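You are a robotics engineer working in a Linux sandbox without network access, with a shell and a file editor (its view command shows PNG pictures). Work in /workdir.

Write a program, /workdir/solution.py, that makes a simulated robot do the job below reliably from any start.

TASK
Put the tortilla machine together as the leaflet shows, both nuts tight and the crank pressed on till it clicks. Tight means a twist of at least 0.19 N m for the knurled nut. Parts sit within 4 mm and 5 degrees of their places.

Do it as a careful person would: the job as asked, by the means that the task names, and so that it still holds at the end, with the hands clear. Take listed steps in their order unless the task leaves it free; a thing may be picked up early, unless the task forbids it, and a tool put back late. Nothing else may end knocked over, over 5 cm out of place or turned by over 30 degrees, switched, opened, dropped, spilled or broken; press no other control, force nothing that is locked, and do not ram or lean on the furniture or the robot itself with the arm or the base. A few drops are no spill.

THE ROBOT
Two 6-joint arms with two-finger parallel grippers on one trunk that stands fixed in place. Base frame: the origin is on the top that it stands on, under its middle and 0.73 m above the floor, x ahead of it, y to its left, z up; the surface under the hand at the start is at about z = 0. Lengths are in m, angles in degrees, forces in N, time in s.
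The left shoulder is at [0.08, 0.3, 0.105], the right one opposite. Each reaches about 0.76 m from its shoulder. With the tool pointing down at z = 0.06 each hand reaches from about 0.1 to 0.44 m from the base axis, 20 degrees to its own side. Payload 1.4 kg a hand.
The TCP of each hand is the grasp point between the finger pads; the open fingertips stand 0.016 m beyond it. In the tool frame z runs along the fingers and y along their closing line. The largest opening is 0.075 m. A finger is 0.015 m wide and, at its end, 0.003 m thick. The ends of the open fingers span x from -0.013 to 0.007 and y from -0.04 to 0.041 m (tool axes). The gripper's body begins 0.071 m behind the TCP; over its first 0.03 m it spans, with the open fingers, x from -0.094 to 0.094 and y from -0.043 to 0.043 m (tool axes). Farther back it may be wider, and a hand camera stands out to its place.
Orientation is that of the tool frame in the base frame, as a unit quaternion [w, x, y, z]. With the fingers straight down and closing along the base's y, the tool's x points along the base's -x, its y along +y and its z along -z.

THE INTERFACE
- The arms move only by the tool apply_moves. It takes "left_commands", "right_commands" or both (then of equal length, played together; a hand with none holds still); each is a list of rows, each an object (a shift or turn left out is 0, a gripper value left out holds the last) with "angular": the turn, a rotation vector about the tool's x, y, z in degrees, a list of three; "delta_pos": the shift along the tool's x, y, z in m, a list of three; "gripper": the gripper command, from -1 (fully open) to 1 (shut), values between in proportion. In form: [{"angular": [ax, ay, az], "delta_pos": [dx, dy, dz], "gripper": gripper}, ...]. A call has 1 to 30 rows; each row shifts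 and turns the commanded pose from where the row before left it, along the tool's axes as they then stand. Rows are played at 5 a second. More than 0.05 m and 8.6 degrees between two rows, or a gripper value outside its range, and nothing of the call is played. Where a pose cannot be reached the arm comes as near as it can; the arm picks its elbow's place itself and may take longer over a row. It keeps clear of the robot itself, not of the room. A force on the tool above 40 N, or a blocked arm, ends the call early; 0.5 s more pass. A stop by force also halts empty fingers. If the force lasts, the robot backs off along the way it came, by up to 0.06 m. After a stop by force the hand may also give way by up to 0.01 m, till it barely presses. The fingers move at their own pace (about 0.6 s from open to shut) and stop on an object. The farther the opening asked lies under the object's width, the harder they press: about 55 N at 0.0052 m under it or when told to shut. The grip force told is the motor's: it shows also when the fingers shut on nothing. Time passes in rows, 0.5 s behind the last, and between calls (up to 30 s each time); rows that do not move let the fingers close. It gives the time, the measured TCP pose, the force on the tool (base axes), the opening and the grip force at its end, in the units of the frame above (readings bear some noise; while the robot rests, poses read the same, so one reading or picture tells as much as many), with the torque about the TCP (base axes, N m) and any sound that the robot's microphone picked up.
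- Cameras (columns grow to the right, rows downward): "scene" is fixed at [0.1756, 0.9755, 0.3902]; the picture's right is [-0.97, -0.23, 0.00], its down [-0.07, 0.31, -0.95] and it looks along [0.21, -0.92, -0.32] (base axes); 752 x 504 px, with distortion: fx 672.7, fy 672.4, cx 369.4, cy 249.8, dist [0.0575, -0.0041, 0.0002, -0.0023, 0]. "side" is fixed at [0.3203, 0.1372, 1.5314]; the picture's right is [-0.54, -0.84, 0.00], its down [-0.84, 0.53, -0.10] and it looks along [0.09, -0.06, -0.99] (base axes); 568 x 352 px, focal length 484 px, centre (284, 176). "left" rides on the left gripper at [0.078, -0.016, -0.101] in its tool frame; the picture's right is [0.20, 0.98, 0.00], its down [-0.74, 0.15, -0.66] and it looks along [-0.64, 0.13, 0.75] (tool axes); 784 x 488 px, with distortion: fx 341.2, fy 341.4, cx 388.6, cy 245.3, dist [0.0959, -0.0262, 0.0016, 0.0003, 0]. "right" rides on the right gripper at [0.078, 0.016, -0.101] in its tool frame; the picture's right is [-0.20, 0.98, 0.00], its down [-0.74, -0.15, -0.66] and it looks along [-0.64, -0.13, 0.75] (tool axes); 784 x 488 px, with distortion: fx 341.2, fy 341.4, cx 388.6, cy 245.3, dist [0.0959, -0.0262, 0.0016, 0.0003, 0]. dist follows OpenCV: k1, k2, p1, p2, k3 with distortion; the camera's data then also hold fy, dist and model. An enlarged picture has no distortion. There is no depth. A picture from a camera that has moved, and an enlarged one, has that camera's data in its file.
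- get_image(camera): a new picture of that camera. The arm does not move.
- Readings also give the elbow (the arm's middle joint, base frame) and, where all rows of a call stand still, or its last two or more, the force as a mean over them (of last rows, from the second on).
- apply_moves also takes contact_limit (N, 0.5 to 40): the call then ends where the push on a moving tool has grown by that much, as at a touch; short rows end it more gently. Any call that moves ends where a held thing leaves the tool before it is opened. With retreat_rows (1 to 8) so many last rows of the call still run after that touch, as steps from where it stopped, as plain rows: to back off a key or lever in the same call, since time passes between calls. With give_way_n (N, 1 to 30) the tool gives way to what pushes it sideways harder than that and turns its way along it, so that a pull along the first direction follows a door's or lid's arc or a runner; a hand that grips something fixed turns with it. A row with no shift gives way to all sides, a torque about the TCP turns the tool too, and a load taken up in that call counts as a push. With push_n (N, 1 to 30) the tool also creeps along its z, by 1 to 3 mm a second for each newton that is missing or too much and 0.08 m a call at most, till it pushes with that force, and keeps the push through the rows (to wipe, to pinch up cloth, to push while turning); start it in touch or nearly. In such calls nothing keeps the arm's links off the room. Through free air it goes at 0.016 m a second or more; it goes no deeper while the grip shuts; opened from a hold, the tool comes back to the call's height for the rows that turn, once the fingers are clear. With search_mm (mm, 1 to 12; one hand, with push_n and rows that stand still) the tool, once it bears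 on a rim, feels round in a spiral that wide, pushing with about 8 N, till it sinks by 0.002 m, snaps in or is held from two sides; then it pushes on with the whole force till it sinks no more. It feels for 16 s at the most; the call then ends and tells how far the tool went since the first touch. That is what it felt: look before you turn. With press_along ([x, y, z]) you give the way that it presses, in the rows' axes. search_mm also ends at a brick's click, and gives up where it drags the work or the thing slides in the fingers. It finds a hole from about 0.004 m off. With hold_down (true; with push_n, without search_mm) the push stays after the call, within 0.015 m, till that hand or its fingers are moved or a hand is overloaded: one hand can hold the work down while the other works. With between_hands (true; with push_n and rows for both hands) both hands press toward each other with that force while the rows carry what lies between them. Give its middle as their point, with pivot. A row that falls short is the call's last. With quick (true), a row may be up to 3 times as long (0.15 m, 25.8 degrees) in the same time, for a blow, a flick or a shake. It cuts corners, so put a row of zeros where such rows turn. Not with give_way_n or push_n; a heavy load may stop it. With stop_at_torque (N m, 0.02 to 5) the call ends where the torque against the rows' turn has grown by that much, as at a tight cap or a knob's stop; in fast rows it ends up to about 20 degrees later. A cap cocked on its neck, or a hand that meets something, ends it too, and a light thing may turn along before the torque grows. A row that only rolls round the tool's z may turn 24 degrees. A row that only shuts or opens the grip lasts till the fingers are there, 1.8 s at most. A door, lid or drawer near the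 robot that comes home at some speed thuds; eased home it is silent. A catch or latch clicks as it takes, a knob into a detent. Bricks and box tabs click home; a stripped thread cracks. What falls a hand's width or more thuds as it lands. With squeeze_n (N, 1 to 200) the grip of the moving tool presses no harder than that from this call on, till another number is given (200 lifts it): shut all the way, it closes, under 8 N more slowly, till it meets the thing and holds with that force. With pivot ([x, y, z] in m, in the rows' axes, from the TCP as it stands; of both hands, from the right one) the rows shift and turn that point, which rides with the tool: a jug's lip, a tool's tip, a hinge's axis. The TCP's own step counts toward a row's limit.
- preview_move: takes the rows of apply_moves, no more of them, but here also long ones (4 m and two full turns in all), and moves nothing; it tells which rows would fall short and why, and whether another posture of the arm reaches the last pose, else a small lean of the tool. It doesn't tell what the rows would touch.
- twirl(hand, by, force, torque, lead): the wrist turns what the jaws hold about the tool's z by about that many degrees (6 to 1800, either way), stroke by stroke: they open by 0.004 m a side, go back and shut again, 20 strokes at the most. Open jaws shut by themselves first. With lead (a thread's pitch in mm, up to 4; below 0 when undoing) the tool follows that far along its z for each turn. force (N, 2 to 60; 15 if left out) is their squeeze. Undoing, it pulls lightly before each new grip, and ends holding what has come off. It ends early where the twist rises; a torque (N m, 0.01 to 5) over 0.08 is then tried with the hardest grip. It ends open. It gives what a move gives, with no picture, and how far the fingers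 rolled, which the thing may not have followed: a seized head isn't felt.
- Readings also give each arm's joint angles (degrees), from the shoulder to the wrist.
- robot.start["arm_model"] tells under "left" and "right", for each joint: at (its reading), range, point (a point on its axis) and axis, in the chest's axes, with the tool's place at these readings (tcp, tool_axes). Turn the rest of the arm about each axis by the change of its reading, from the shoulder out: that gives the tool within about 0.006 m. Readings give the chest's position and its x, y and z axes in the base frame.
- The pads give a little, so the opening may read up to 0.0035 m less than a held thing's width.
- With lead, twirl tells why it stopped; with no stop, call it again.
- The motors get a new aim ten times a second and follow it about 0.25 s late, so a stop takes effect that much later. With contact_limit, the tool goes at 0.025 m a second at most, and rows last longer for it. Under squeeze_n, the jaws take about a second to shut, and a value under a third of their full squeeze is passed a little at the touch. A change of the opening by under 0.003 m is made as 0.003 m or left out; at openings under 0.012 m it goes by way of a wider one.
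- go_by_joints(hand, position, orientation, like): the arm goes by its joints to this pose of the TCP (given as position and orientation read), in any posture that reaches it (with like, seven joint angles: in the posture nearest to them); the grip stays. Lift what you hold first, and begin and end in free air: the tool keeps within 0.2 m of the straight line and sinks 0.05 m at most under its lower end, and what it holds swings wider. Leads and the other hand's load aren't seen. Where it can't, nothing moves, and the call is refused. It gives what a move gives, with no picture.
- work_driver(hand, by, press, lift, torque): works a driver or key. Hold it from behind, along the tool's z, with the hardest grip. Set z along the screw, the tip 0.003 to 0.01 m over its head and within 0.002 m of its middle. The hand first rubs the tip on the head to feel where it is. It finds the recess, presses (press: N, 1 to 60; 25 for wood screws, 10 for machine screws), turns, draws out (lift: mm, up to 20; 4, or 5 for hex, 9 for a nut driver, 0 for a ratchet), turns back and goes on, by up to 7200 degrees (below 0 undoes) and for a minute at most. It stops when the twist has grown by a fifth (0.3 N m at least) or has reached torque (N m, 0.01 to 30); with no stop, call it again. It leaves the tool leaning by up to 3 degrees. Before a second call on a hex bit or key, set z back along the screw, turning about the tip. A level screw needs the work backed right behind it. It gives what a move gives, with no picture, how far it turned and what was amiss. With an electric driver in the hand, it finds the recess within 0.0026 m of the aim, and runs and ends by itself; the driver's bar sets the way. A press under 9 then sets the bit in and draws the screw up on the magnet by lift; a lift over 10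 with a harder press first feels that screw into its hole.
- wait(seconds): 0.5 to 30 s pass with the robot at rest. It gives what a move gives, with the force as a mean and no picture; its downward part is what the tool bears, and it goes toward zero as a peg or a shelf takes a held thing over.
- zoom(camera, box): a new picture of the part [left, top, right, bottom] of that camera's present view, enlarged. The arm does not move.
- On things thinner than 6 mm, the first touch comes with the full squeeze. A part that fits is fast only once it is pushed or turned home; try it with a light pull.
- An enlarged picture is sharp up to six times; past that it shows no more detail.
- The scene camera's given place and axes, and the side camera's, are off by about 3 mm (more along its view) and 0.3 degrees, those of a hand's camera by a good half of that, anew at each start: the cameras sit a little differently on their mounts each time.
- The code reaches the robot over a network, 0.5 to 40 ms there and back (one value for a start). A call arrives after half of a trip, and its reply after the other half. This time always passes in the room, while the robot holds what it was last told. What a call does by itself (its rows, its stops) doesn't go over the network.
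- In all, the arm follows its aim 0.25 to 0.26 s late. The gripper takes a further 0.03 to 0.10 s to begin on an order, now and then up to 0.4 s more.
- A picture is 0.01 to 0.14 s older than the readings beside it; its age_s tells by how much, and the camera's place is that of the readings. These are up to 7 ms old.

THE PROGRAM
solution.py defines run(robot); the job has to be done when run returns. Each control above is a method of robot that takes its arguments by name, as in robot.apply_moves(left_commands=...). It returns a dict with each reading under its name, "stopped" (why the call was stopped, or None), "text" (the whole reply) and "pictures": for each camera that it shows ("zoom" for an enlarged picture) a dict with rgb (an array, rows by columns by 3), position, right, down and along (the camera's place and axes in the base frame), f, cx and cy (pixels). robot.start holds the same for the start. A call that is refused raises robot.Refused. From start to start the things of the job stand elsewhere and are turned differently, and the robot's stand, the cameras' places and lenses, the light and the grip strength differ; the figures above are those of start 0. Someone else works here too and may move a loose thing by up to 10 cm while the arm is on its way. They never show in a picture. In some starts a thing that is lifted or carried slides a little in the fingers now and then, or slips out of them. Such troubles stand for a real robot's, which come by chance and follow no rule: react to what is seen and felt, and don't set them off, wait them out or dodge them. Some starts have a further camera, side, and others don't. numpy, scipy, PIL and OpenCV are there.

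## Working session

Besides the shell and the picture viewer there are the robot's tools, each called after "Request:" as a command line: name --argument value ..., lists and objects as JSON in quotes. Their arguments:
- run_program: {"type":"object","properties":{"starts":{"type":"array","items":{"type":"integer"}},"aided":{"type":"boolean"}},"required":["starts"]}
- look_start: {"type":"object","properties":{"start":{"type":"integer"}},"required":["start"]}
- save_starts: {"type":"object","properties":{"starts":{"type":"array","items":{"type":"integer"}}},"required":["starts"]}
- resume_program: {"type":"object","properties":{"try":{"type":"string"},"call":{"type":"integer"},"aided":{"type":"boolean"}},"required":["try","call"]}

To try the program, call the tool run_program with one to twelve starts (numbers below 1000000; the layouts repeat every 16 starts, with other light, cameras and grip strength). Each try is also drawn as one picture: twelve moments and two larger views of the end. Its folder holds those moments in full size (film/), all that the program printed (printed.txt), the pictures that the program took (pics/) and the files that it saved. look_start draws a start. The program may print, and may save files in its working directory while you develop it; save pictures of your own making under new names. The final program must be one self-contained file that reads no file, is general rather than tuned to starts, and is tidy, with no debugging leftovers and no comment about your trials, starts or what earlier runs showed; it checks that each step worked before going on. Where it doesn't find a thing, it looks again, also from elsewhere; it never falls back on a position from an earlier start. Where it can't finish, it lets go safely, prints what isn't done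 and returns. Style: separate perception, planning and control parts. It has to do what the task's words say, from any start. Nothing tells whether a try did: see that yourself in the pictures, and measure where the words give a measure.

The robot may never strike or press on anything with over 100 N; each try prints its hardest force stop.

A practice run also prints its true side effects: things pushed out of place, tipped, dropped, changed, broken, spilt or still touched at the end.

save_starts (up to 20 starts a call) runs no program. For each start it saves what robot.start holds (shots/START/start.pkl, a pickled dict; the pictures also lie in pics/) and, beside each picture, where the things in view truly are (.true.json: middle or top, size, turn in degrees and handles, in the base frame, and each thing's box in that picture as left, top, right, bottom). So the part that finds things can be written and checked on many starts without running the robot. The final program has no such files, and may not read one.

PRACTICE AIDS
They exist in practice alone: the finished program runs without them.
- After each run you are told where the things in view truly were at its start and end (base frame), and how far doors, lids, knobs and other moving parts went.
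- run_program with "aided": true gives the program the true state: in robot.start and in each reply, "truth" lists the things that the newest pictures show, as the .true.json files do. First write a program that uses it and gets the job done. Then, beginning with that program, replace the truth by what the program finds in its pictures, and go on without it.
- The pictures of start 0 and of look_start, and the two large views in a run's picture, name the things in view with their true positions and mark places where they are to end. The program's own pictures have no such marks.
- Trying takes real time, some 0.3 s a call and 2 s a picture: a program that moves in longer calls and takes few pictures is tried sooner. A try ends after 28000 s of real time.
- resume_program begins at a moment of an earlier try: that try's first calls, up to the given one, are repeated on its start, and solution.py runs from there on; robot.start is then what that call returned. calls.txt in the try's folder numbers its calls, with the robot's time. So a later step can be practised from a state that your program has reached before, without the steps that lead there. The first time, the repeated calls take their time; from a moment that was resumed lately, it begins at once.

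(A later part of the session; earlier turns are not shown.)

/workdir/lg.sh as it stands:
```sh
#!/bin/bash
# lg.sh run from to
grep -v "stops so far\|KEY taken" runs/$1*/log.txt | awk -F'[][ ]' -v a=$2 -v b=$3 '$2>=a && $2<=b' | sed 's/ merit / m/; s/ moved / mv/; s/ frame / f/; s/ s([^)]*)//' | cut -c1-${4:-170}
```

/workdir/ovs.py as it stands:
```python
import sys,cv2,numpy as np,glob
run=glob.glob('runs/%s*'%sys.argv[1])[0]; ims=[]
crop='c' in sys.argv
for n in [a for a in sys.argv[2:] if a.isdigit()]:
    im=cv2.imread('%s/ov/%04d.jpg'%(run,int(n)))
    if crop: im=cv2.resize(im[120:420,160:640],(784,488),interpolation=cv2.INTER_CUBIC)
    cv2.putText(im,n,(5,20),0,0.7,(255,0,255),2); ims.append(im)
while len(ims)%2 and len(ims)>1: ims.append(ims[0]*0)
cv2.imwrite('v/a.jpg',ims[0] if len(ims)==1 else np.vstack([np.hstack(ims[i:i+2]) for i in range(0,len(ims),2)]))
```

```bash
cd /workdir && for s in 2 4; do tail -4 runs/023_start$s/log.txt | cut -c1-200; done;  ./lg.sh 023_start9 80 200 150 | grep -v TRUE| tail -32; tail -3 runs/023_start9/log.txt; grep -h survey runs/023*/log.txt | grep -v checkp; cat runs/023*/log.txt | grep "PRINT\|wiggle"; python ovs.py 023_start4 86 95
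```

```text
  File "/workdir/src/h_control.py", line 71, in send
    raise Trouble(f"the {hand} hand was stopped ({stopped})")
dl.Trouble: the right hand was stopped (stopped in row 2 (right hand): the arm was blocked; the commanded pose is now the measured one)

  File "/workdir/src/h_control.py", line 71, in send
    raise Trouble(f"the {hand} hand was stopped ({stopped})")
dl.Trouble: the right hand was stopped (stopped in row 2 (right hand): the arm was blocked; the commanded pose is now the measured one)

[82 155s] approach crank right c1.6 rel0.0 w4.8 (19.5 -22.8 10.0|0.0 180.0 0.0)
[86 162s]  fingers r 0.0 -> 4.0 F 53.6
[88 164s]  look r crank m0.82  mv(0.1 0.6 0.8|-0.1 0.4 0.4) at (-21.5 -330.3 44.9|-1.1 0.6 -2.1) f-0.00
[90 168s]  look r crank m0.67  mv(2.7 -2.4 -1.6|-0.2 -0.0 -0.1) at (25.4 -116.1 78.6|-0.3 -0.7 0.5) f0.67
[94 173s]  look r crank m0.70  mv(-0.4 0.6 -0.3|-0.3 0.4 0.1) at (24.4 -103.1 79.1|-0.5 0.5 0.6) f0.65
[96 175s]  look r crank m0.69  mv(-0.6 0.5 -0.1|-0.2 0.3 0.1) at (23.8 -103.4 79.4|-0.5 0.5 0.5) f0.64
[100 179s]  lower 17.0->-1.0: 0.7 [-2. -2. -2.]
[102 180s]  look r crank m0.57  mv(0.5 -0.4 0.2|-0.1 0.5 -0.1) at (24.0 -88.1 79.3|-0.5 0.6 0.7) f0.61
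[102 180s] == checkpoint inserted cpu 70 mem 610
[103 181s]  press 2 (-0.1 -0.2 -0.6|0.1 0.5 -0.1) [0.3, -1.8, 0.1] [-0.04, 0.01, 0.02] 4.0
[104 182s]  press 4 (-0.0 0.5 -0.1|0.2 0.4 -0.3) [3.1, -1.7, 1.2] [-0.16, 0.04, 0.0] 4.0
[105 183s]  press 6 (-0.1 0.9 -0.4|0.3 0.4 -0.5) [-0.8, -5.8, -1.3] [-0.14, 0.02, 0.03] 4.3
[106 183s]  look r crank m0.65  mv(0.1 -2.7 -0.4|-0.5 0.0 -0.0) at (23.8 -86.1 79.2|-0.3 0.5 0.0) f0.64
[107 185s]  press 8 (-0.2 -0.9 -0.8|0.1 0.4 -0.6) [0.7, -6.4, -0.8] [-0.17, 0.02, 0.05] 4.3
[108 186s]  press 10 (-0.1 -0.4 -0.7|0.2 0.4 -0.7) [0.0, -8.5, -0.9] [-0.1, -0.02, 0.06] 4.3
[109 186s]  press 12 (-0.2 0.3 -0.6|0.2 0.3 -0.8) [0.2, -12.4, -1.0] [-0.14, 0.01, 0.15] 4.3
[110 186s]  look r crank m0.64  mv(0.1 -1.8 -0.2|-0.4 0.1 0.1) at (23.7 -85.9 79.2|-0.5 0.4 -0.1) f0.62
[111 188s]  press 14 (0.3 -0.9 -0.5|0.1 0.5 -0.7) [0.5, -11.6, -0.4] [-0.18, 0.0, 0.18] 4.3
[112 189s]  press 16 (0.3 0.6 -0.1|0.3 0.4 -0.6) [6.9, -10.3, 1.3] [-0.32, -0.02, 0.28] 4.3
[113 190s] SOUND ['heard: snap']
[113 190s] KEY heard snap
[113 190s]  press 18 (0.2 1.3 -0.8|0.3 0.4 -0.6) [-1.9, -16.5, -2.4] [-0.2, -0.08, 0.16] 4.3
[114 190s]  look r crank m0.62  mv(-0.3 -1.4 0.0|-0.4 0.1 0.1) at (23.8 -84.9 78.8|-0.5 0.4 -0.0) f0.63
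[115 191s]  press 20 (-0.2 0.6 -0.5|0.2 0.3 -0.7) [1.8, -17.3, -0.8] [-0.23, 0.02, 0.25] 4.3
[116 192s]  press 22 (-0.2 1.2 -0.4|0.3 0.2 -0.9) [3.1, -19.0, 0.6] [-0.38, 0.08, 0.3] 4.3
[117 193s]  press 24 (-0.2 1.8 -0.5|0.3 0.2 -0.9) [-7.0, -27.5, -5.9] [-0.12, -0.04, 0.41] 4.3
[118 193s]  look r crank m0.62  mv(0.1 -2.1 -0.2|-0.4 0.1 0.0) at (23.9 -84.9 78.7|-0.7 0.3 -0.2) f0.63
[119 194s]  press 26 (-0.1 0.3 -0.5|0.3 0.2 -0.9) [-4.0, -27.2, -3.3] [-0.33, -0.07, 0.35] 4.3
[120 195s]  press 28 (0.4 1.8 -0.7|0.6 -0.1 -1.1) [0.6, -25.4, -0.9] [-0.49, 0.02, 0.45] 4.3
[121 196s] STOP apply_moves stopped in row 2 (right hand): the arm was blocked; the commanded pose is now the measured one
[121 196s] KEY stopped in row 2 (right hand) the arm was blocked; the commanded pose is now the measured one
[121 196s] Traceback (most recent call last):
    raise Trouble(f"the {hand} hand was stopped ({stopped})")
dl.Trouble: the right hand was stopped (stopped in row 2 (right hand): the arm was blocked; the commanded pose is now the measured one)

[38 50s] survey 213s frame [-1 -3 -1] 0; whit [ 0 -3  1] 0; blue [ 0 -3  1] 0; bar [ 0 -3 -1] 0; bar [ 0 -3 -1] 0; guard [ 1 -3 -1] 1; hopper [-1 -6 -1] 1; lid [ 0 -8 -1] 9; slide [-4  0  4] 1; nut [ 0 -3 -1] 0; nut [ 1 -2 -3] 0; crank [-3 -6  1] 0; board [-2 -7  0] 1; board [ 0 -3  0] 0 rack [-0. -8.]
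[38 50s] survey 214s frame [-2  0  0] 0; whit [-4  1  2] 0; blue [-4  2  2] 1; bar [-3  1  0] 1; bar [-2 -1 -1] 8; guard [-3  2  0] 0; hopper [-3 -2  0] 0; lid [-2 -4 -1] 0; slide [-3 -2  1] 0; nut [-3  2  0] 0; nut [-3  2 -1] 0; crank [-3 -2 -1] 1; board [-3  1  0] 0; board [-3 -2  0] 0 rack [-1.  7.]
[38 49s] survey 213s frame [-2  1  0] 0; whit [-3  2  2] 0; blue [-3  2  3] 1; bar [-1  2  0] 1; bar [-1  1  0] 10; guard [-3  3  1] 0; hopper [ 1  0 -3] 2; lid [ 2 -3 -2] 1; slide [-2 -1  1] 1; nut [-3  3  1] 1; nut [-2  2  0] 0; crank [-1 -1 -1] 0; board [20  3  0] 0 !!!; board [-2 -1  0] 0 rack [ 3. -6.]
[43 89s] survey 264s frame [-2  2 -1] 1; whit [-6  3  3] 1; blue [-6  3  2] 1; bar [-5  5  2] 1; bar [-2  4  0] 2; guard [-5  5  1] 1; hopper [ 2  1 -2] 1; lid [ 4  0 -1] 0; slide [0 3 1] 1; nut [-4  5  1] 0; nut [-3  3 -1] 1; crank [ 1 -1  0] 1; board [17  3  0] 1 !!!; board [0 0 0] 0 rack [  9. -13.]
[71 139s]  wiggle False
```

View /workdir/v/a.jpg

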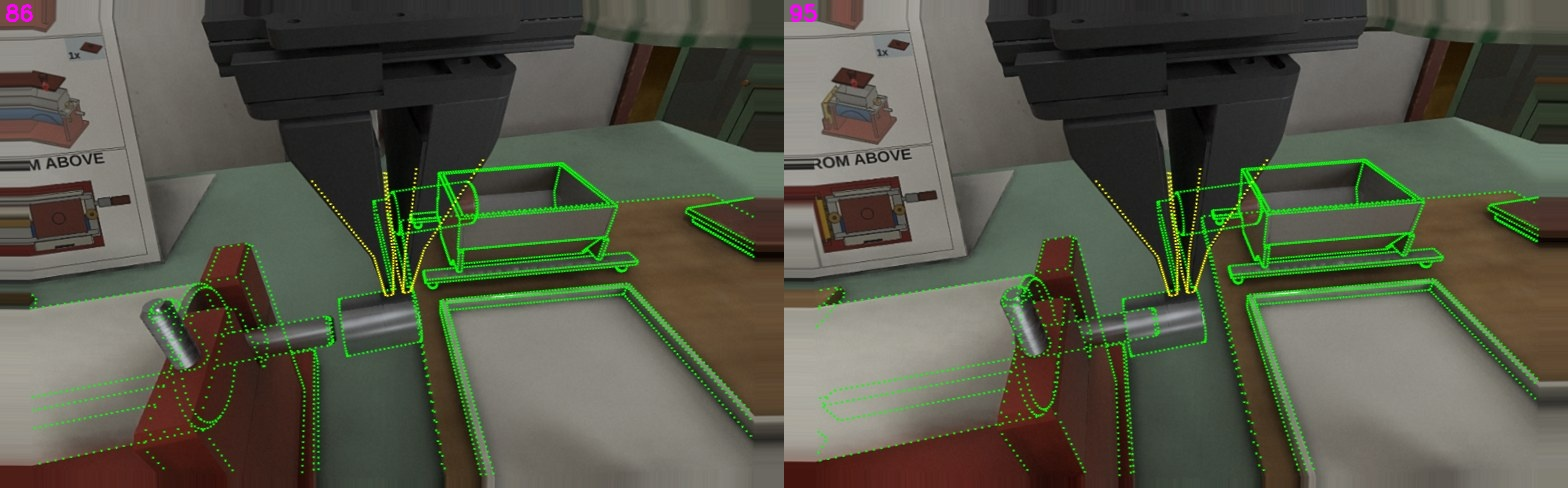

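```bash
cd /workdir; grep -n "checkpoint" runs/020_start3/log.txt | cut -c1-60; ./lg.sh 020_start3 195 335 140 | grep -v "fingers" | cut -c1-135
```

```text
2:[34 44s] == checkpoint survey cpu 53 mem 1865
13:[59 108s] == checkpoint white roller done cpu 57 mem 1865
24:[87 151s] == checkpoint blue roller done cpu 62 mem 1865
35:[113 190s] == checkpoint bearing bar done cpu 67 mem 1865
44:[130 220s] == checkpoint straight cpu 69 mem 1865
55:[156 255s] == checkpoint bearing bar done cpu 73 mem 1865
64:[170 273s] == checkpoint straight cpu 74 mem 1865
88:[218 341s] == checkpoint hopper done cpu 81 mem 1865
102:[249 391s] == checkpoint lid done cpu 85 mem 1865
137:[332 507s] == checkpoint slide done cpu 95 mem 1865
212:[409 623s] == checkpoint crank FAILED cpu 111 mem 1865
[196 317s]  look r hopper m0.80  mv(-0.1 0.2 -0.6|-0.0 0.1 0.1) at (2.6 -0.2 114.1|0.4 -0.6 -0.5) f-0.18
[198 320s]  lookout True [ 0. -8. 92. 83. 75. 30.]
[201 324s]  look r hopper m0.80  mv(-0.4 -0.4 -0.2|-0.1 0.1 0.0) at (0.2 -1.5 117.5|-0.2 0.1 -0.2) f-0.22
[202 324s]  look l hopper m0.76  mv(-3.7 -1.3 -1.7|-0.1 0.2 0.2) at (-3.5 -2.8 115.8|-0.3 0.3 0.1) f0.74
[205 329s]  look r hopper m0.80  mv(-2.8 0.9 1.2|0.2 0.1 -0.1) at (-2.8 1.2 115.6|0.0 0.1 -0.7) f0.52
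[206 329s]  look l hopper m0.81  mv(1.1 -0.5 -0.0|0.0 -0.3 -0.0) at (-1.8 0.6 115.5|0.0 -0.2 -0.8) f0.55
[209 334s]  look r hopper m0.80  mv(-0.6 0.5 -0.0|0.1 0.2 -0.1) at (-0.3 0.6 119.3|0.1 -0.0 -0.5) f0.48
[210 334s]  look l hopper m0.78  mv(0.6 -0.6 -0.3|-0.1 -0.2 0.1) at (0.3 0.0 119.0|0.1 -0.3 -0.4) f0.58
[213 337s]  lower 11.5->-1.0: 0.7 [1. 3. 0.]
[215 338s]  look r hopper m0.79  mv(-1.1 1.0 0.7|0.1 0.2 -0.1) at (-1.3 0.7 106.0|0.2 0.1 -0.3) f0.52
[218 341s]  look r hopper m0.76  mv(-0.9 0.5 0.4|0.1 -0.3 0.4) at (-2.2 1.1 106.3|0.3 -0.2 0.1) f0.41
[218 341s] == checkpoint hopper done cpu 81 mem 1865
[221 350s]  look r lid m0.69  mv(-1.5 -0.9 -0.1|0.0 0.1 -0.3) at (148.2 -465.9 10.1|-0.5 -0.3 68.4) f-0.00
[223 352s]  look r lid m0.67  mv(0.0 0.1 0.0|0.0 0.0 -0.0) at (148.1 -465.9 10.1|-0.5 -0.3 68.4) f-0.00
[223 352s] approach lid right c1.7 rel0.0 w25.4 (-1.3 6.2 34.0|91.5 113.0 -33.3)
[229 360s]  look r lid m0.69  mv(-0.2 1.0 0.3|0.4 -0.2 -0.2) at (145.7 -467.1 38.5|-0.4 -0.1 68.2) f-0.00
[231 367s]  look r lid m0.69  mv(-0.0 0.2 0.1|0.0 -0.1 -0.0) at (-2.3 -0.6 168.7|0.5 -0.5 -179.7) f-0.00
[235 372s]  look r lid m0.69  mv(1.6 -1.0 -2.6|-0.2 -0.1 0.1) at (-3.2 1.3 156.3|-0.1 0.1 -179.8) f-0.00
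[237 374s]  look r lid m0.68  mv(-0.0 0.2 -0.0|-0.0 -0.1 -0.0) at (-2.7 0.3 159.3|0.1 -0.4 -179.7) f-0.00
[239 377s]  lower 11.0->-1.0: 7.4 [2. 0. 2.]
[242 386s]  wiggle True
[244 387s]  lower 5.4->-1.0: 1.0 [1. 2. 1.]
[246 388s]  look r lid m0.69  mv(2.8 -0.5 0.4|0.0 -0.3 -0.1) at (-2.6 2.1 149.9|-0.5 -0.3 179.9) f-0.00
[249 391s]  look r lid m0.68  mv(0.6 1.0 0.5|-0.1 -0.2 0.2) at (-3.1 1.1 150.4|0.2 0.5 -179.9) f-0.36
[249 391s] == checkpoint lid done cpu 85 mem 1865
[251 396s]  look r slide m0.83  mv(-2.6 1.5 -0.3|0.0 0.1 1.5) at (-5.9 -256.5 11.6|-0.1 -0.3 4.6) f-0.00
[253 398s]  look r slide m0.81  mv(-0.3 1.2 -1.2|-0.1 0.4 0.0) at (-6.3 -255.4 10.4|-0.2 0.0 4.6) f-0.00
[253 398s] approach slide right c2.5 rel9.0 w5.8 (-59.0 -2.0 28.5|-127.3 127.3 0.0)
[259 407s]  look r slide m0.80  mv(-0.3 1.2 0.1|0.2 -0.1 0.2) at (-6.4 -255.6 38.2|-0.2 0.1 5.0) f-0.00
[261 414s]  look r slide m0.74  mv(-2.3 -5.0 -8.5|-2.6 0.8 0.1) at (-130.8 -5.1 15.6|-2.6 -0.1 0.0) f0.60
[265 420s]  look r slide m0.72  mv(-1.4 -0.3 1.2|-0.1 0.1 -1.3) at (-121.2 -0.2 22.9|0.2 -0.0 -1.1) f0.64
[268 424s]  look r slide m0.72  mv(-0.8 0.7 -0.3|-0.1 -0.0 -0.1) at (-118.5 -1.3 18.0|-0.3 0.0 -0.1) f0.63
[270 426s]  look r slide m0.72  mv(0.5 -0.6 0.3|-0.2 -0.1 -0.1) at (-117.3 -1.0 19.9|-0.4 0.0 -0.2) f0.61
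[282 440s]  lower 68.0->8.0: 9.1 [-2. -1. -0.]
[284 441s]  look r slide m0.64  mv(0.1 -1.0 -0.8|0.5 0.3 0.6) at (-59.0 -1.8 14.6|0.7 0.2 0.6) f0.61
[286 447s]  lookout True [-19. -19. 110.  85.  75.   1.]
[289 451s]  look r slide m0.70  mv(-0.1 0.3 0.2|-0.0 0.1 -0.4) at (-118.8 0.2 20.5|0.0 0.3 -0.4) f0.62
[290 451s]  look l slide m0.00 NOT TAKEN mv(-0.0 0.0 0.0|0.0 0.0 -0.0) at (-118.8 0.2 20.5|0.0 0.3 -0.4) f0.52
[302 465s]  lower 68.0->8.0: 7.5 [-2. -2. -1.]
[304 466s]  look r slide m0.65  mv(-0.3 -0.4 -0.3|0.1 0.4 0.4) at (-58.0 0.2 14.7|-0.0 0.3 0.5) f0.68
[307 470s]  look r slide m0.74  mv(-0.1 -0.1 0.2|0.2 -0.2 0.2) at (-58.1 0.1 13.8|0.2 0.1 0.7) f0.71
[310 483s]  look l slide m0.74  mv(2.4 0.3 4.1|-0.1 -1.1 0.2) at (-55.8 0.5 17.8|0.1 -1.0 1.0) f0.54
[312 485s]  look l slide m0.74  mv(0.2 0.4 0.3|0.2 -0.2 -0.2) at (-55.6 0.9 18.2|0.3 -1.1 0.7) f0.81
[314 487s]  look l slide m0.70  mv(-1.2 -0.1 -4.9|-0.1 1.2 -0.2) at (-56.7 0.8 13.2|0.2 0.0 0.6) f0.76
[314 487s] approach slide left c2.8 rel0.0 w0.0 (-74.4 -0.8 27.2|138.0 68.6 34.3)
[317 491s]  push 0.0 got -0.7 [-0. -1. -0.] [-0.5 -0.5  0.4 -0.6 -0.4 -0.7]
[318 492s]  push 5.1 got 4.4 [-1. -2. -2.] [-0.3 -0.3  0.3 -0.4 -0.1 -0.5]
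[319 494s]  push 10.3 got 10.4 [ 0. -1. -0.] [ 0.1 -0.3  0.4 -0.5  0.3 -0.1]
[320 495s]  push 15.4 got 14.7 [-0. -1. -0.] [-0.1 -0.3  0.4 -0.5  0.2 -0.4]
[321 496s]  push 20.5 got 20.2 [-1. -2.  0.] [-0.  -0.1  0.4 -0.4  0.3 -0.2]
[322 497s]  push 25.6 got 25.6 [-1. -1. -1.] [-0.1  0.   0.2 -0.1  0.2 -0.2]
[323 498s]  push 30.8 got 30.4 [-1.  3.  1.] [-0.   0.2  0.3 -0.6  0.4 -0.1]
[324 499s]  push 35.9 got 35.1 [-1.  0. -3.] [-0.1  0.3  0.2 -0.6  0.3 -0.2]
[325 500s]  push 41.0 got 41.1 [-2. -1. -0.] [ 0.1  0.1  0.3 -0.8  0.4 -0. ]
[326 502s]  push 46.2 got 45.9 [-2.  1. -1.] [-0.   0.   0.3 -0.8  0.4 -0.1]
[327 503s]  push 51.3 got 50.2 [-0. -0.  0.] [-0.2  0.1  0.2 -0.7  0.4 -0.2]
[328 504s]  push 56.4 got 51.3 [-2.  2. -0.] [-0.5  0.1 -0.  -1.1  1.4 -0.4]
[332 507s]  look l slide m0.75  mv(2.8 0.3 1.0|0.4 -0.8 -0.5) at (-3.9 1.1 14.2|0.6 -0.8 0.1) f0.44
[332 507s] == checkpoint slide done cpu 95 mem 1865
```

```bash
cd /workdir; wc -l src/*.py; cat src/i_job.py
```

```text
   221 src/a_geom.py
   168 src/b_models.py
    96 src/c_kin.py
   301 src/d_vision.py
   173 src/e_world.py
   272 src/f_sight.py
   433 src/g_plan.py
   124 src/h_control.py
   447 src/i_job.py
  2235 total


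# =============================================================================
# Control: handling single parts
# =============================================================================

class Lost(Trouble):
    """A part is not where it was believed to be."""

    def __init__(self, thing):
        super().__init__(f"the {thing.kind.name} is not where it was")
        self.thing = thing


class Worker:
    """Looks for parts, takes them and sets them into seats."""

    PARK = np.array([-30, -8, 92, 83, 90, 0.0])
    OUTLOOKS = np.array([[50, -19, 110, 85, 90, 0], [60, -8, 92, 83, 90, 0], [38, 6, 83, 84, 90, 0],
                         [20, -8, 92, 83, 90, 0], [5, 5, 84, 84, 90, 0], [-28, 6, 83, 84, 90, 0],
                         [-25, -19, 110, 85, 90, 0], [-25, -8, 92, 83, 90, 0]], float)
    LEVEL = {"left": np.array([50, -30, 85, 68, 90, 0.0]), "right": np.array([12, -30, 85, 68, 90, 0.0])}
    MOVED, NUDGED, SLID = spread(7, 7, 2, 1, 1, 7), spread(2.5, 2.5, 0.1, 0.05, 0.05, 1), spread(5, 0.5, 5, 2, 8, 2)

    def __init__(self, robot):
        self.world = World(robot.start)
        self.sight = Sight(self.world, robot.start)
        self.hands = Hands(robot, self.world)
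        self.shunned, self.grasp, self.last_seen = set(), None, np.array([0.3, 0.0, 0.0])

    @property
    def frame(self):
        return self.world.all(FRAME)[0]

    # --- moving and looking ---

    def move(self, hand, q, opening=None):
        """Brings a hand to joint angles by a free way."""
        space, widest = Space(self.world, hand, self.world.load(hand)), max(opening or 0, self.world.tools[hand].opening)
        self.hands.travel(hand, space.path(self.hands.wish[hand], q, widest), opening)

    def go(self, hand, q, opening=None):
        """Parks the other hand, and moves this one."""
        if stride(self.hands.wish[other_hand(hand)], self.PARK) > 40 * MM:
            self.move(other_hand(hand), self.PARK)
        self.move(hand, q, opening)

    def look(self, hand, thing=None, slack=None):
        """Takes a picture; tells whether it shows the thing where it is believed to be, or within the slack."""
        view = self.sight.view(hand, self.hands.picture(hand))
        found = self.sight.track_all(hand, view, thing, slack)
        return found is not None and found.taken

    def shot(self, hand, q):
        self.go(hand, q, 0.0)
        picture = self.hands.picture(hand)
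        self.sight.calibrate(hand, picture)
        view = self.sight.view(hand, picture)
        self.sight.track_all(hand, view)
        return Shot(self.sight, hand, view)

    def survey(self):
        """Looks over the whole table and finds the frame and the parts."""
        for hand, tool in self.world.tools.items():
            self.hands.travel(hand, [np.r_[tool.q[0], -2, 88, 82, 90, 0], self.PARK], 0.0)
        shots = [[self.shot(hand, q) for q in (self.LEVEL[hand], *self.OUTLOOKS)] for hand in HANDS]
        self.sight.discover_missing([shot for series in shots for shot in series[1:]])
        self.sight.discover_rack([series[0] for series in shots])
        if self.world.rack is None:
            self.sight.discover_rack([self.shot(hand, self.LEVEL[hand] - [18, 4, 0, 0, 0, 0]) for hand in HANDS])

    # --- taking ---

    def approach(self, thing, seat, grips=None):
        """Brings a hand near a thing and makes sure where it lies; returns the grasp."""
        for _ in range(4):
            grasp = choose_grasp(self.world, thing, seat, grips, self.shunned)
            if grasp is None:
                return None
            tool, planned = self.world.tools[grasp.hand], self.world.between(self.frame, thing)[0]
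            self.go(grasp.hand, tool.joints_at(grasp.poses(tool, thing)[2]), grasp.opening)
            if not self.look(grasp.hand, thing, self.MOVED):
                raise Lost(thing)
            length, angle = gap(planned, self.world.between(self.frame, thing)[0])
            if length < 4 * MM and angle < 6:
                break
        self.hands.glide(grasp.hand, grasp.poses(tool, thing)[1])
        if not self.look(grasp.hand, thing, self.MOVED):
            raise Lost(thing)
        return grasp

    def take(self, thing, grasp):
        """Grips a thing from near by and lifts it."""
        world, hands, hand = self.world, self.hands, grasp.hand
        tool = world.tools[hand]
        hands.settle(hand, grasp.poses(tool, thing)[1], MM, 1)
        hands.glide(hand, grasp.poses(tool, thing)[0], 4 * MM)
        hands.settle(hand, grasp.poses(tool, thing)[0], MM, 1)
        if thing.kind in self.sight.stands:
            world.attach(self.sight.stands[thing.kind], None)
        lifted = grasp.poses(tool, thing)[3]
        excess = hands.set_fingers(hand, 0.0) - grasp.grip.width
        if not -4 * MM < excess < 2 * MM:
            self.let_go(hand, thing, grasp.grip)
            raise Lost(thing)
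        off = to_twist(inverse(tool.pose) @ thing.pose @ grasp.grip.place) * [1, 0, 1, 0, 1, 0]
        world.reset(thing, from_twist(off) @ inverse(grasp.grip.place),
                    grasp.in_part_axes(spread(0.8, 0.3, 0.8, 1.2, 1.2, 1.2)), tool)
        world.loosen(tool, Tool.REST)
        hands.bear(hand, carry(thing.place, thing.kind.shape.centre), -thing.kind.weight * EZ)
        for other in world.things:
            if other.parent is None and other is not self.frame and gap(other.pose, tool.pose)[0] < 0.3:
                world.loosen(other, in_level_axes(other.pose, self.NUDGED))
        hands.glide(hand, lifted, 5 * MM)
        self.check_hold(thing, grasp)

    def check_hold(self, thing, grasp):
        """Looks how the thing now sits in the fingers."""
        self.world.loosen(thing, grasp.in_part_axes(spread(0.3, 0.05, 0.3, 0.2, 0.4, 0.2)))
        if not self.look(grasp.hand, thing, grasp.in_part_axes(self.SLID)):
            raise Lost(thing)

    # --- setting down ---

    def goal(self, thing, seat, grasp, height):
        """The tool's pose at which the thing held is that far from its seat."""
        return seat.pose(self.frame, grasp.variant, height) @ inverse(thing.place)

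    def post_lookout(self, hand, thing):
        """Brings the idle hand to where its camera sees a thing from the other side; tells whether it could."""
        q = choose_lookout(self.world, hand, carry(thing.pose, thing.kind.shape.centre))
        if q is not None:
            self.move(hand, q, 0.0)
        return q is not None

    def line_up(self, thing, seat, grasp, watched):
        """Brings the thing held before its seat, looking and correcting until it is in line."""
        for _ in range(3):
            self.hands.settle(grasp.hand, self.goal(thing, seat, grasp, seat.stops[-1]), 0.8 * MM, 2)
            self.check_hold(thing, grasp)
            if watched:
                self.world.loosen(self.world.tools[grasp.hand], Tool.REST / 2)
                self.look(other_hand(grasp.hand), thing)
            wanted = seat.pose(self.frame, grasp.variant, seat.stops[-1])
            aside = np.linalg.norm(np.cross((thing.pose - wanted)[:3, 3], self.frame.pose[:3, :3] @ seat.way_out))
            if mismatch(thing.kind, thing.pose, wanted) < seat.play and aside < seat.aim:
                break

    def lower(self, thing, seat, grasp, start, end):
        """Moves the thing held toward its seat; returns the height at which it came to rest."""
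        tool, way = self.world.tools[grasp.hand], self.frame.pose[:3, :3] @ seat.way_out
        count = int(np.ceil((start - end) / (5 * MM)))
        for height in np.linspace(start, end, count + 1)[1:]:
            goal = self.goal(thing, seat, grasp, height)
            self.hands.glide(grasp.hand, goal, 2.5 * MM, pressing=True)
            lag = (tool.pose[:3, 3] - goal[:3, 3]) @ way
            if lag > 2.8 * MM:
                break
        return height + lag

    def wiggle(self, thing, seat, grasp, height):
        """Presses lightly and circles until the thing sinks; tells whether it did."""
        tool, way = self.world.tools[grasp.hand], self.frame.pose[:3, :3] @ unit(seat.way_out)
        first_axis = unit(np.cross(way, [1, 0.3, 0.2]))
        pressed = self.goal(thing, seat, grasp, height - 4 * MM)
        for radius in np.array([1.5, 2.7, 4, 5.5]) * MM:
            turns = [turn(*angle * way)[:3, :3] for angle in range(0, 361, 36)]
            ring = [pose(radius * axes @ first_axis) @ pressed for axes in turns]
            self.hands.play(grasp.hand, tool.joints_at(np.array(ring + [pressed])), pressing=True)
            if (tool.pose[:3, 3] - pressed[:3, 3]) @ way < 2 * MM:
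                return True
        return False

    def insert(self, thing, seat, grasp):
        """Brings the thing held into its seat."""
        tool = self.world.tools[grasp.hand]
        self.go(grasp.hand, tool.joints_at(self.goal(thing, seat, grasp, seat.stops[0])))
        self.check_hold(thing, grasp)
        watched = False
        for _ in range(4):
            self.line_up(thing, seat, grasp, watched)
            height = self.lower(thing, seat, grasp, seat.stops[-1], grasp.release - MM)
            for _ in range(3):
                if height < grasp.release + seat.play or not self.wiggle(thing, seat, grasp, height):
                    break
                height = self.lower(thing, seat, grasp, height - 2 * MM, grasp.release - MM)
            self.hands.relax(grasp.hand)
            self.check_hold(thing, grasp)
            if mismatch(thing.kind, thing.pose, seat.pose(self.frame, grasp.variant, grasp.release)) < seat.play + 1.5 * MM:
                return
            self.hands.glide(grasp.hand, self.goal(thing, seat, grasp, seat.stops[-1]), 4 * MM)
            watched = watched or self.post_lookout(other_hand(grasp.hand), thing)
        raise Trouble(f"the {seat.name} does not go in")

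    def let_go(self, hand, thing, grip):
        """Opens the fingers as far as there is room, and draws the hand back."""
        tool, space = self.world.tools[hand], Space(self.world, hand, without=[thing])
        openings = [grip.width + spare * MM for spare in (11, 8, 6)]
        opening = next((wide for wide in openings if space.room(tool.q, wide) > 1.5 * MM), grip.width + 4 * MM)
        self.hands.bear(hand)
        self.hands.play(hand, [self.hands.wish[hand]] * 4, opening, pressing=True)
        self.world.loosen(tool, Tool.REST)
        self.withdraw(hand)

    def withdraw(self, hand):
        tool = self.world.tools[hand]
        back = np.array([tool.pose @ shift(z=-step * MM) for step in (6, 12, 18, 25, 32)])
        self.hands.play(hand, tool.joints_at(leaned(tool, back, tool.pose[:3, 3], 12)))

    def bring(self, thing, seat):
        """Takes a thing and leaves it in a seat; tells whether there was a way to do so."""
        grasp = self.approach(thing, seat)
        if grasp is not None:
            self.grasp = grasp
            self.take(thing, grasp)
            self.leave(thing, seat, grasp)
        return grasp is not None

    def leave(self, thing, seat, grasp):
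        self.insert(thing, seat, grasp)
        self.world.attach(thing, self.frame)
        self.world.loosen(thing, spread(1, 1, 1 + grasp.release / MM, 1.5, 1.5, 1.5))
        self.let_go(grasp.hand, thing, grasp.grip)
        thing.place = shift(z=-grasp.release * seat.way_out[2]) @ thing.place
        if not self.look(grasp.hand, thing, spread(2, 2, 3, 3, 3, 3)):
            raise Lost(thing)

    def search(self, near):
        """Looks for what is missing, first from where a point is seen best, then from everywhere."""
        shots, views = [], sorted(((hand, q) for hand in HANDS for q in self.OUTLOOKS),
                                  key=lambda view: blindness(self.world, *view, near * [1, 1, 0]))
        for group, reach in ((views[:3], 0.16), (views[3:7], 0.3), (views[7:], 1.0)):
            for hand, q in sorted(group, key=lambda view: (view[0], view[1][0])):
                if Space(self.world, hand, alone=True).room(q, 0.0) > 10 * MM:
                    shots.append(self.shot(hand, q))
            self.sight.discover_missing(shots, [np.clip([c - reach, c + reach], *ends) for c, ends in zip(near, TABLE)])
            if not self.sight.missing():
                return


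def askew(seat):
    """How far the holes for the hopper's pins in a bar lie to the side of where they belong."""
    holes = np.array([[-40, 0, 26.7], [40, 0, 26.7]]) * MM
    return np.abs(carry(seat.lie(), holes) - carry(seat.home, holes))[:, 1].max()


def mismatch(kind, place, wanted):
    """How far the farthest corner of a part is from where it is wanted."""
    corners = kind.shape.corners
    return np.linalg.norm(carry(nearest_twin(kind, place, wanted), corners) - carry(wanted, corners), axis=1).max()


# =============================================================================
# Control: the leaflet's steps
# =============================================================================

class Job(Worker):
    """Puts the machine together step by step, and tries a step again when it goes wrong."""

    PITCH, SNUG, TIGHT = 1.0 * MM, 0.2, 0.38
    ASKEW, STRAIGHT = spread(0.5, 1, 0.1, 0.2, 0.05, 2), 1.1 * MM

    def __init__(self, robot):
        super().__init__(robot)
        self.seats = leaflet()

    def spare_part(self, seat):
        """The part, not yet built in, that is easiest to bring to a seat."""
        used = [other.part for other in self.seats]
        if all(thing in used for thing in self.world.all(seat.kind)):
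            self.search(self.last_seen)
        things = [thing for thing in self.world.all(seat.kind) if thing not in used]
        if not things:
            raise Trouble(f"no {seat.name} is to be seen")
        grasps = [choose_grasp(self.world, thing, seat) for thing in things]
        return min(((np.inf if grasp is None else grasp.cost, thing) for grasp, thing in zip(grasps, things)), key=first)

    def sits(self, thing, seat):
        """Whether a part has got into its seat, or on from there toward its home."""
        place = inverse(seat.offset()) @ self.world.between(self.frame, thing)[0]
        if thing.kind is CRANK:
            place = nearest_twin(WHITE, place, seat.place)
        start = pose(seat.way_out * seat.early * (seat.way_out[2] < 1)) @ seat.place
        return min(mismatch(thing.kind, place, blend(start, seat.home, share)) for share in np.linspace(0, 1, 30)) < 4.5 * MM

    def fit(self, seat):
        cost, thing = self.spare_part(seat)
        if not self.sits(thing, seat):
            if cost > 9 and seat.kind is not GUARD:
                self.bring(thing, lay_by(self.world, thing))
            if not self.bring(thing, seat):
                raise Trouble(f"the {seat.name} cannot be gripped where it lies")
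        if not self.sits(thing, seat):
            raise Trouble(f"the {seat.name} does not sit right")
        seat.part = thing

    def straighten(self, seat):
        """Sets a bar straight on its wall by gripping it where it should lie."""
        bar, hands = seat.part, self.hands
        level = seat.lie() @ inverse(seat.home)
        there = seat.only(seat.home, shift(level[0, 3]) @ seat.home @ inverse(seat.lie()) @ bar.place, EZ)
        grasp = self.approach(bar, there)
        if grasp is None:
            return
        goal = there.pose(self.frame, grasp.variant) @ grasp.grip.place
        hands.glide(grasp.hand, goal, 4 * MM)
        hands.settle(grasp.hand, goal)
        self.look(grasp.hand, bar)
        hands.settle(grasp.hand, there.pose(self.frame, grasp.variant) @ grasp.grip.place)
        hands.set_fingers(grasp.hand, 0.0)
        self.let_go(grasp.hand, bar, grasp.grip)
        bar.place = there.place @ grasp.variant
        self.world.loosen(bar, self.ASKEW)
        self.look(grasp.hand, bar, 4 * self.ASKEW)

    def screw_down(self, seat, bar_seat, picky):
        """Runs a nut down its stud until it is tight; if picky, it gives up just before when the bar lies askew."""
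        nut, hands = seat.part, self.hands
        hand, grip, arc = choose_stroke(self.world, nut)
        tool, opening, twist = self.world.tools[hand], grip.width + 7 * MM, 0.0
        if len(arc) < 6:
            raise Trouble("there is no room to turn the nut")

        def poses(angles, rise):
            return np.array([upright(nut.pose, nut.pose[2, 3] + rise) @ turn(z=angle) @ grip.place for angle in angles])

        def stroke(fingers, *legs):
            joints = tool.joints_at(np.vstack(legs))
            hands.send(hand, [hands.finger_row(wanted) for wanted in fingers] + hands.rows(hand, joints, quick=True) + [{}],
                       quick=True)
            return hands.reply[hand + "_wrist_torque"][2]

        start = poses(arc[:1], 0)
        self.go(hand, tool.joints_at(leaned(tool, start @ shift(z=-22 * MM), start[0, :3, 3], 12)[0]), opening)
        for count in range(30):
            height = (nut.place - seat.home)[2, 3]
            if count % 3 == 0 or picky and height < 2.2 * MM:
                self.world.loosen(bar_seat.part, self.ASKEW / 4)
                if not self.look(hand, nut, spread(1, 1, 2, 2, 2, 0.1)):
                    raise Lost(nut)
                self.world.loosen(nut, spread(0.05, 0.05, 0.6, 0.1, 0.1, 0.01))
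                height = (nut.place - seat.home)[2, 3]
            if picky and height < 2.2 * MM and askew(bar_seat) > self.STRAIGHT:
                self.withdraw(hand)
                return False
            if count == 0:
                hands.glide(hand, poses(arc[:1], 0)[0], 5 * MM)
            done = 0
            while done < len(arc) - 1:
                length = len(arc) if height > 1.4 * MM else 4 if twist > self.SNUG else 8
                twist = stroke([0.0] * (done == 0), poses(arc[done:done + length + 1][::-2][::-1], -0.6 * MM))
                done += length
                if twist > self.TIGHT and height < 2.5 * MM:
                    hands.relax(hand)
                    self.let_go(hand, nut, grip)
                    return True
            nut.place = shift(z=-min(self.PITCH * np.ptp(arc) / 360, max(height, 0))) @ nut.place
            stroke([opening], poses(arc[-1:], 4 * MM), poses(arc[::-3], 8 * MM), poses(arc[:1], 8 * MM),
                   poses(arc[:1], 4 * MM), poses(arc[:1], 0))
            hands.resume_from_reading(hand, 0.4)
        raise Trouble("the nut does not get tight")

    def tighten(self, seat):
        bar_seat = min((other for other in self.seats if other.kind is BAR), key=lambda other: gap(other.home, seat.home)[0])
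        for corrections_left in (2, 1, 0):
            if self.screw_down(seat, bar_seat, picky=corrections_left > 0):
                return
            self.straighten(bar_seat)

    def push(self, seat, point, direction, forces=()):
        """Pushes a part to its home with the shut fingers, and then with each of the forces."""
        thing, hands = seat.part, self.hands
        home = seat.only(seat.home, pose(seat.home[:3, 3], thing.place[:3, :3]), -direction)
        grasp = self.approach(thing, home, pokes(thing.kind, point, direction, max(forces, default=0)))
        if grasp is None:
            raise Trouble(f"there is no room to push the {seat.name}")
        hand, tool, way = grasp.hand, self.world.tools[grasp.hand], self.frame.pose[:3, :3] @ direction
        start = thing.pose @ grasp.grip.place
        length = (home.pose(self.frame, grasp.variant) - thing.pose)[:3, 3] @ way
        hands.settle(hand, pose(-4 * MM * way) @ start, MM, 1)
        for depth in np.linspace(0, length + 3 * MM, 2 + int(length / (5 * MM))):
            hands.glide(hand, pose(depth * way) @ start, 2.5 * MM, pressing=True)
            self.felt(hand, depth, (tool.pose - start)[:3, 3] @ way)
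            if depth - (tool.pose - start)[:3, 3] @ way > 4 * MM:
                break
        for force in forces:
            hands.bear(hand, carry(inverse(grasp.grip.place), np.array(point) * MM), -force * way)
            hands.play(hand, [tool.q] * 3, pressing=True, lead=False)
            self.felt(hand, force * MM, (tool.pose - start)[:3, 3] @ way)
        hands.bear(hand)
        hands.relax(hand)
        thing.place = pose(direction * ((tool.pose - start)[:3, 3] @ way)) @ thing.place
        self.world.loosen(thing, spread(2, 2, 1, 1, 1, 1))
        hands.glide(hand, pose(-5 * MM * way) @ tool.pose, 4 * MM)
        self.withdraw(hand)
        if not self.look(hand, thing, spread(5, 5, 2, 3, 3, 3)):
            raise Lost(thing)

    def felt(self, *a):
        pass

    def step(self, seat):
        if seat.part is None:
            self.fit(seat)
        if seat.kind is NUT:
            self.tighten(seat)
        elif seat.kind is SLIDE:
            self.push(seat, (-61.8, 0, 17), EX)
        elif seat.kind is CRANK:
            self.push(seat, (0, -26, 0), EY, (4, 8, 12, 16, 20, 24, 28))

    def recover(self, trouble):
        """Gets the hands free after something went wrong."""
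        for hand, tool in self.world.tools.items():
            thing = self.world.load(hand)
            if thing is None:
                continue
            if self.hands.set_fingers(hand, 0.0) < self.grasp.grip.width - 4 * MM or self.grasp.grip.width < 5 * MM and isinstance(trouble, Lost):
                self.last_seen = thing.pose[:3, 3]
                self.world.forget(thing)
                self.hands.bear(hand)
            else:
                self.shunned.add((hand, self.grasp.grip))
                spot = lay_by(self.world, thing)
                grasp = choose_put(self.world, thing, spot, self.grasp)
                if grasp is None:
                    raise Trouble(f"there is no place to set the {thing.kind.name} down")
                self.leave(thing, spot, grasp)
        if isinstance(trouble, Lost) and trouble.thing in self.world.things:
            self.last_seen = trouble.thing.pose[:3, 3]
            self.world.forget(trouble.thing)
            for seat in self.seats:
                seat.part = None if seat.part is trouble.thing else seat.part

    def complete(self, seat):
        """Carries out one step; tells whether it got done."""
        trouble = None
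        for _ in range(4):
            try:
                if trouble is not None:
                    self.recover(trouble)
                self.step(seat)
                return True
            except Trouble as new_trouble:
                trouble = new_trouble
                print(f"{seat.name}: {trouble}")
        return False
```

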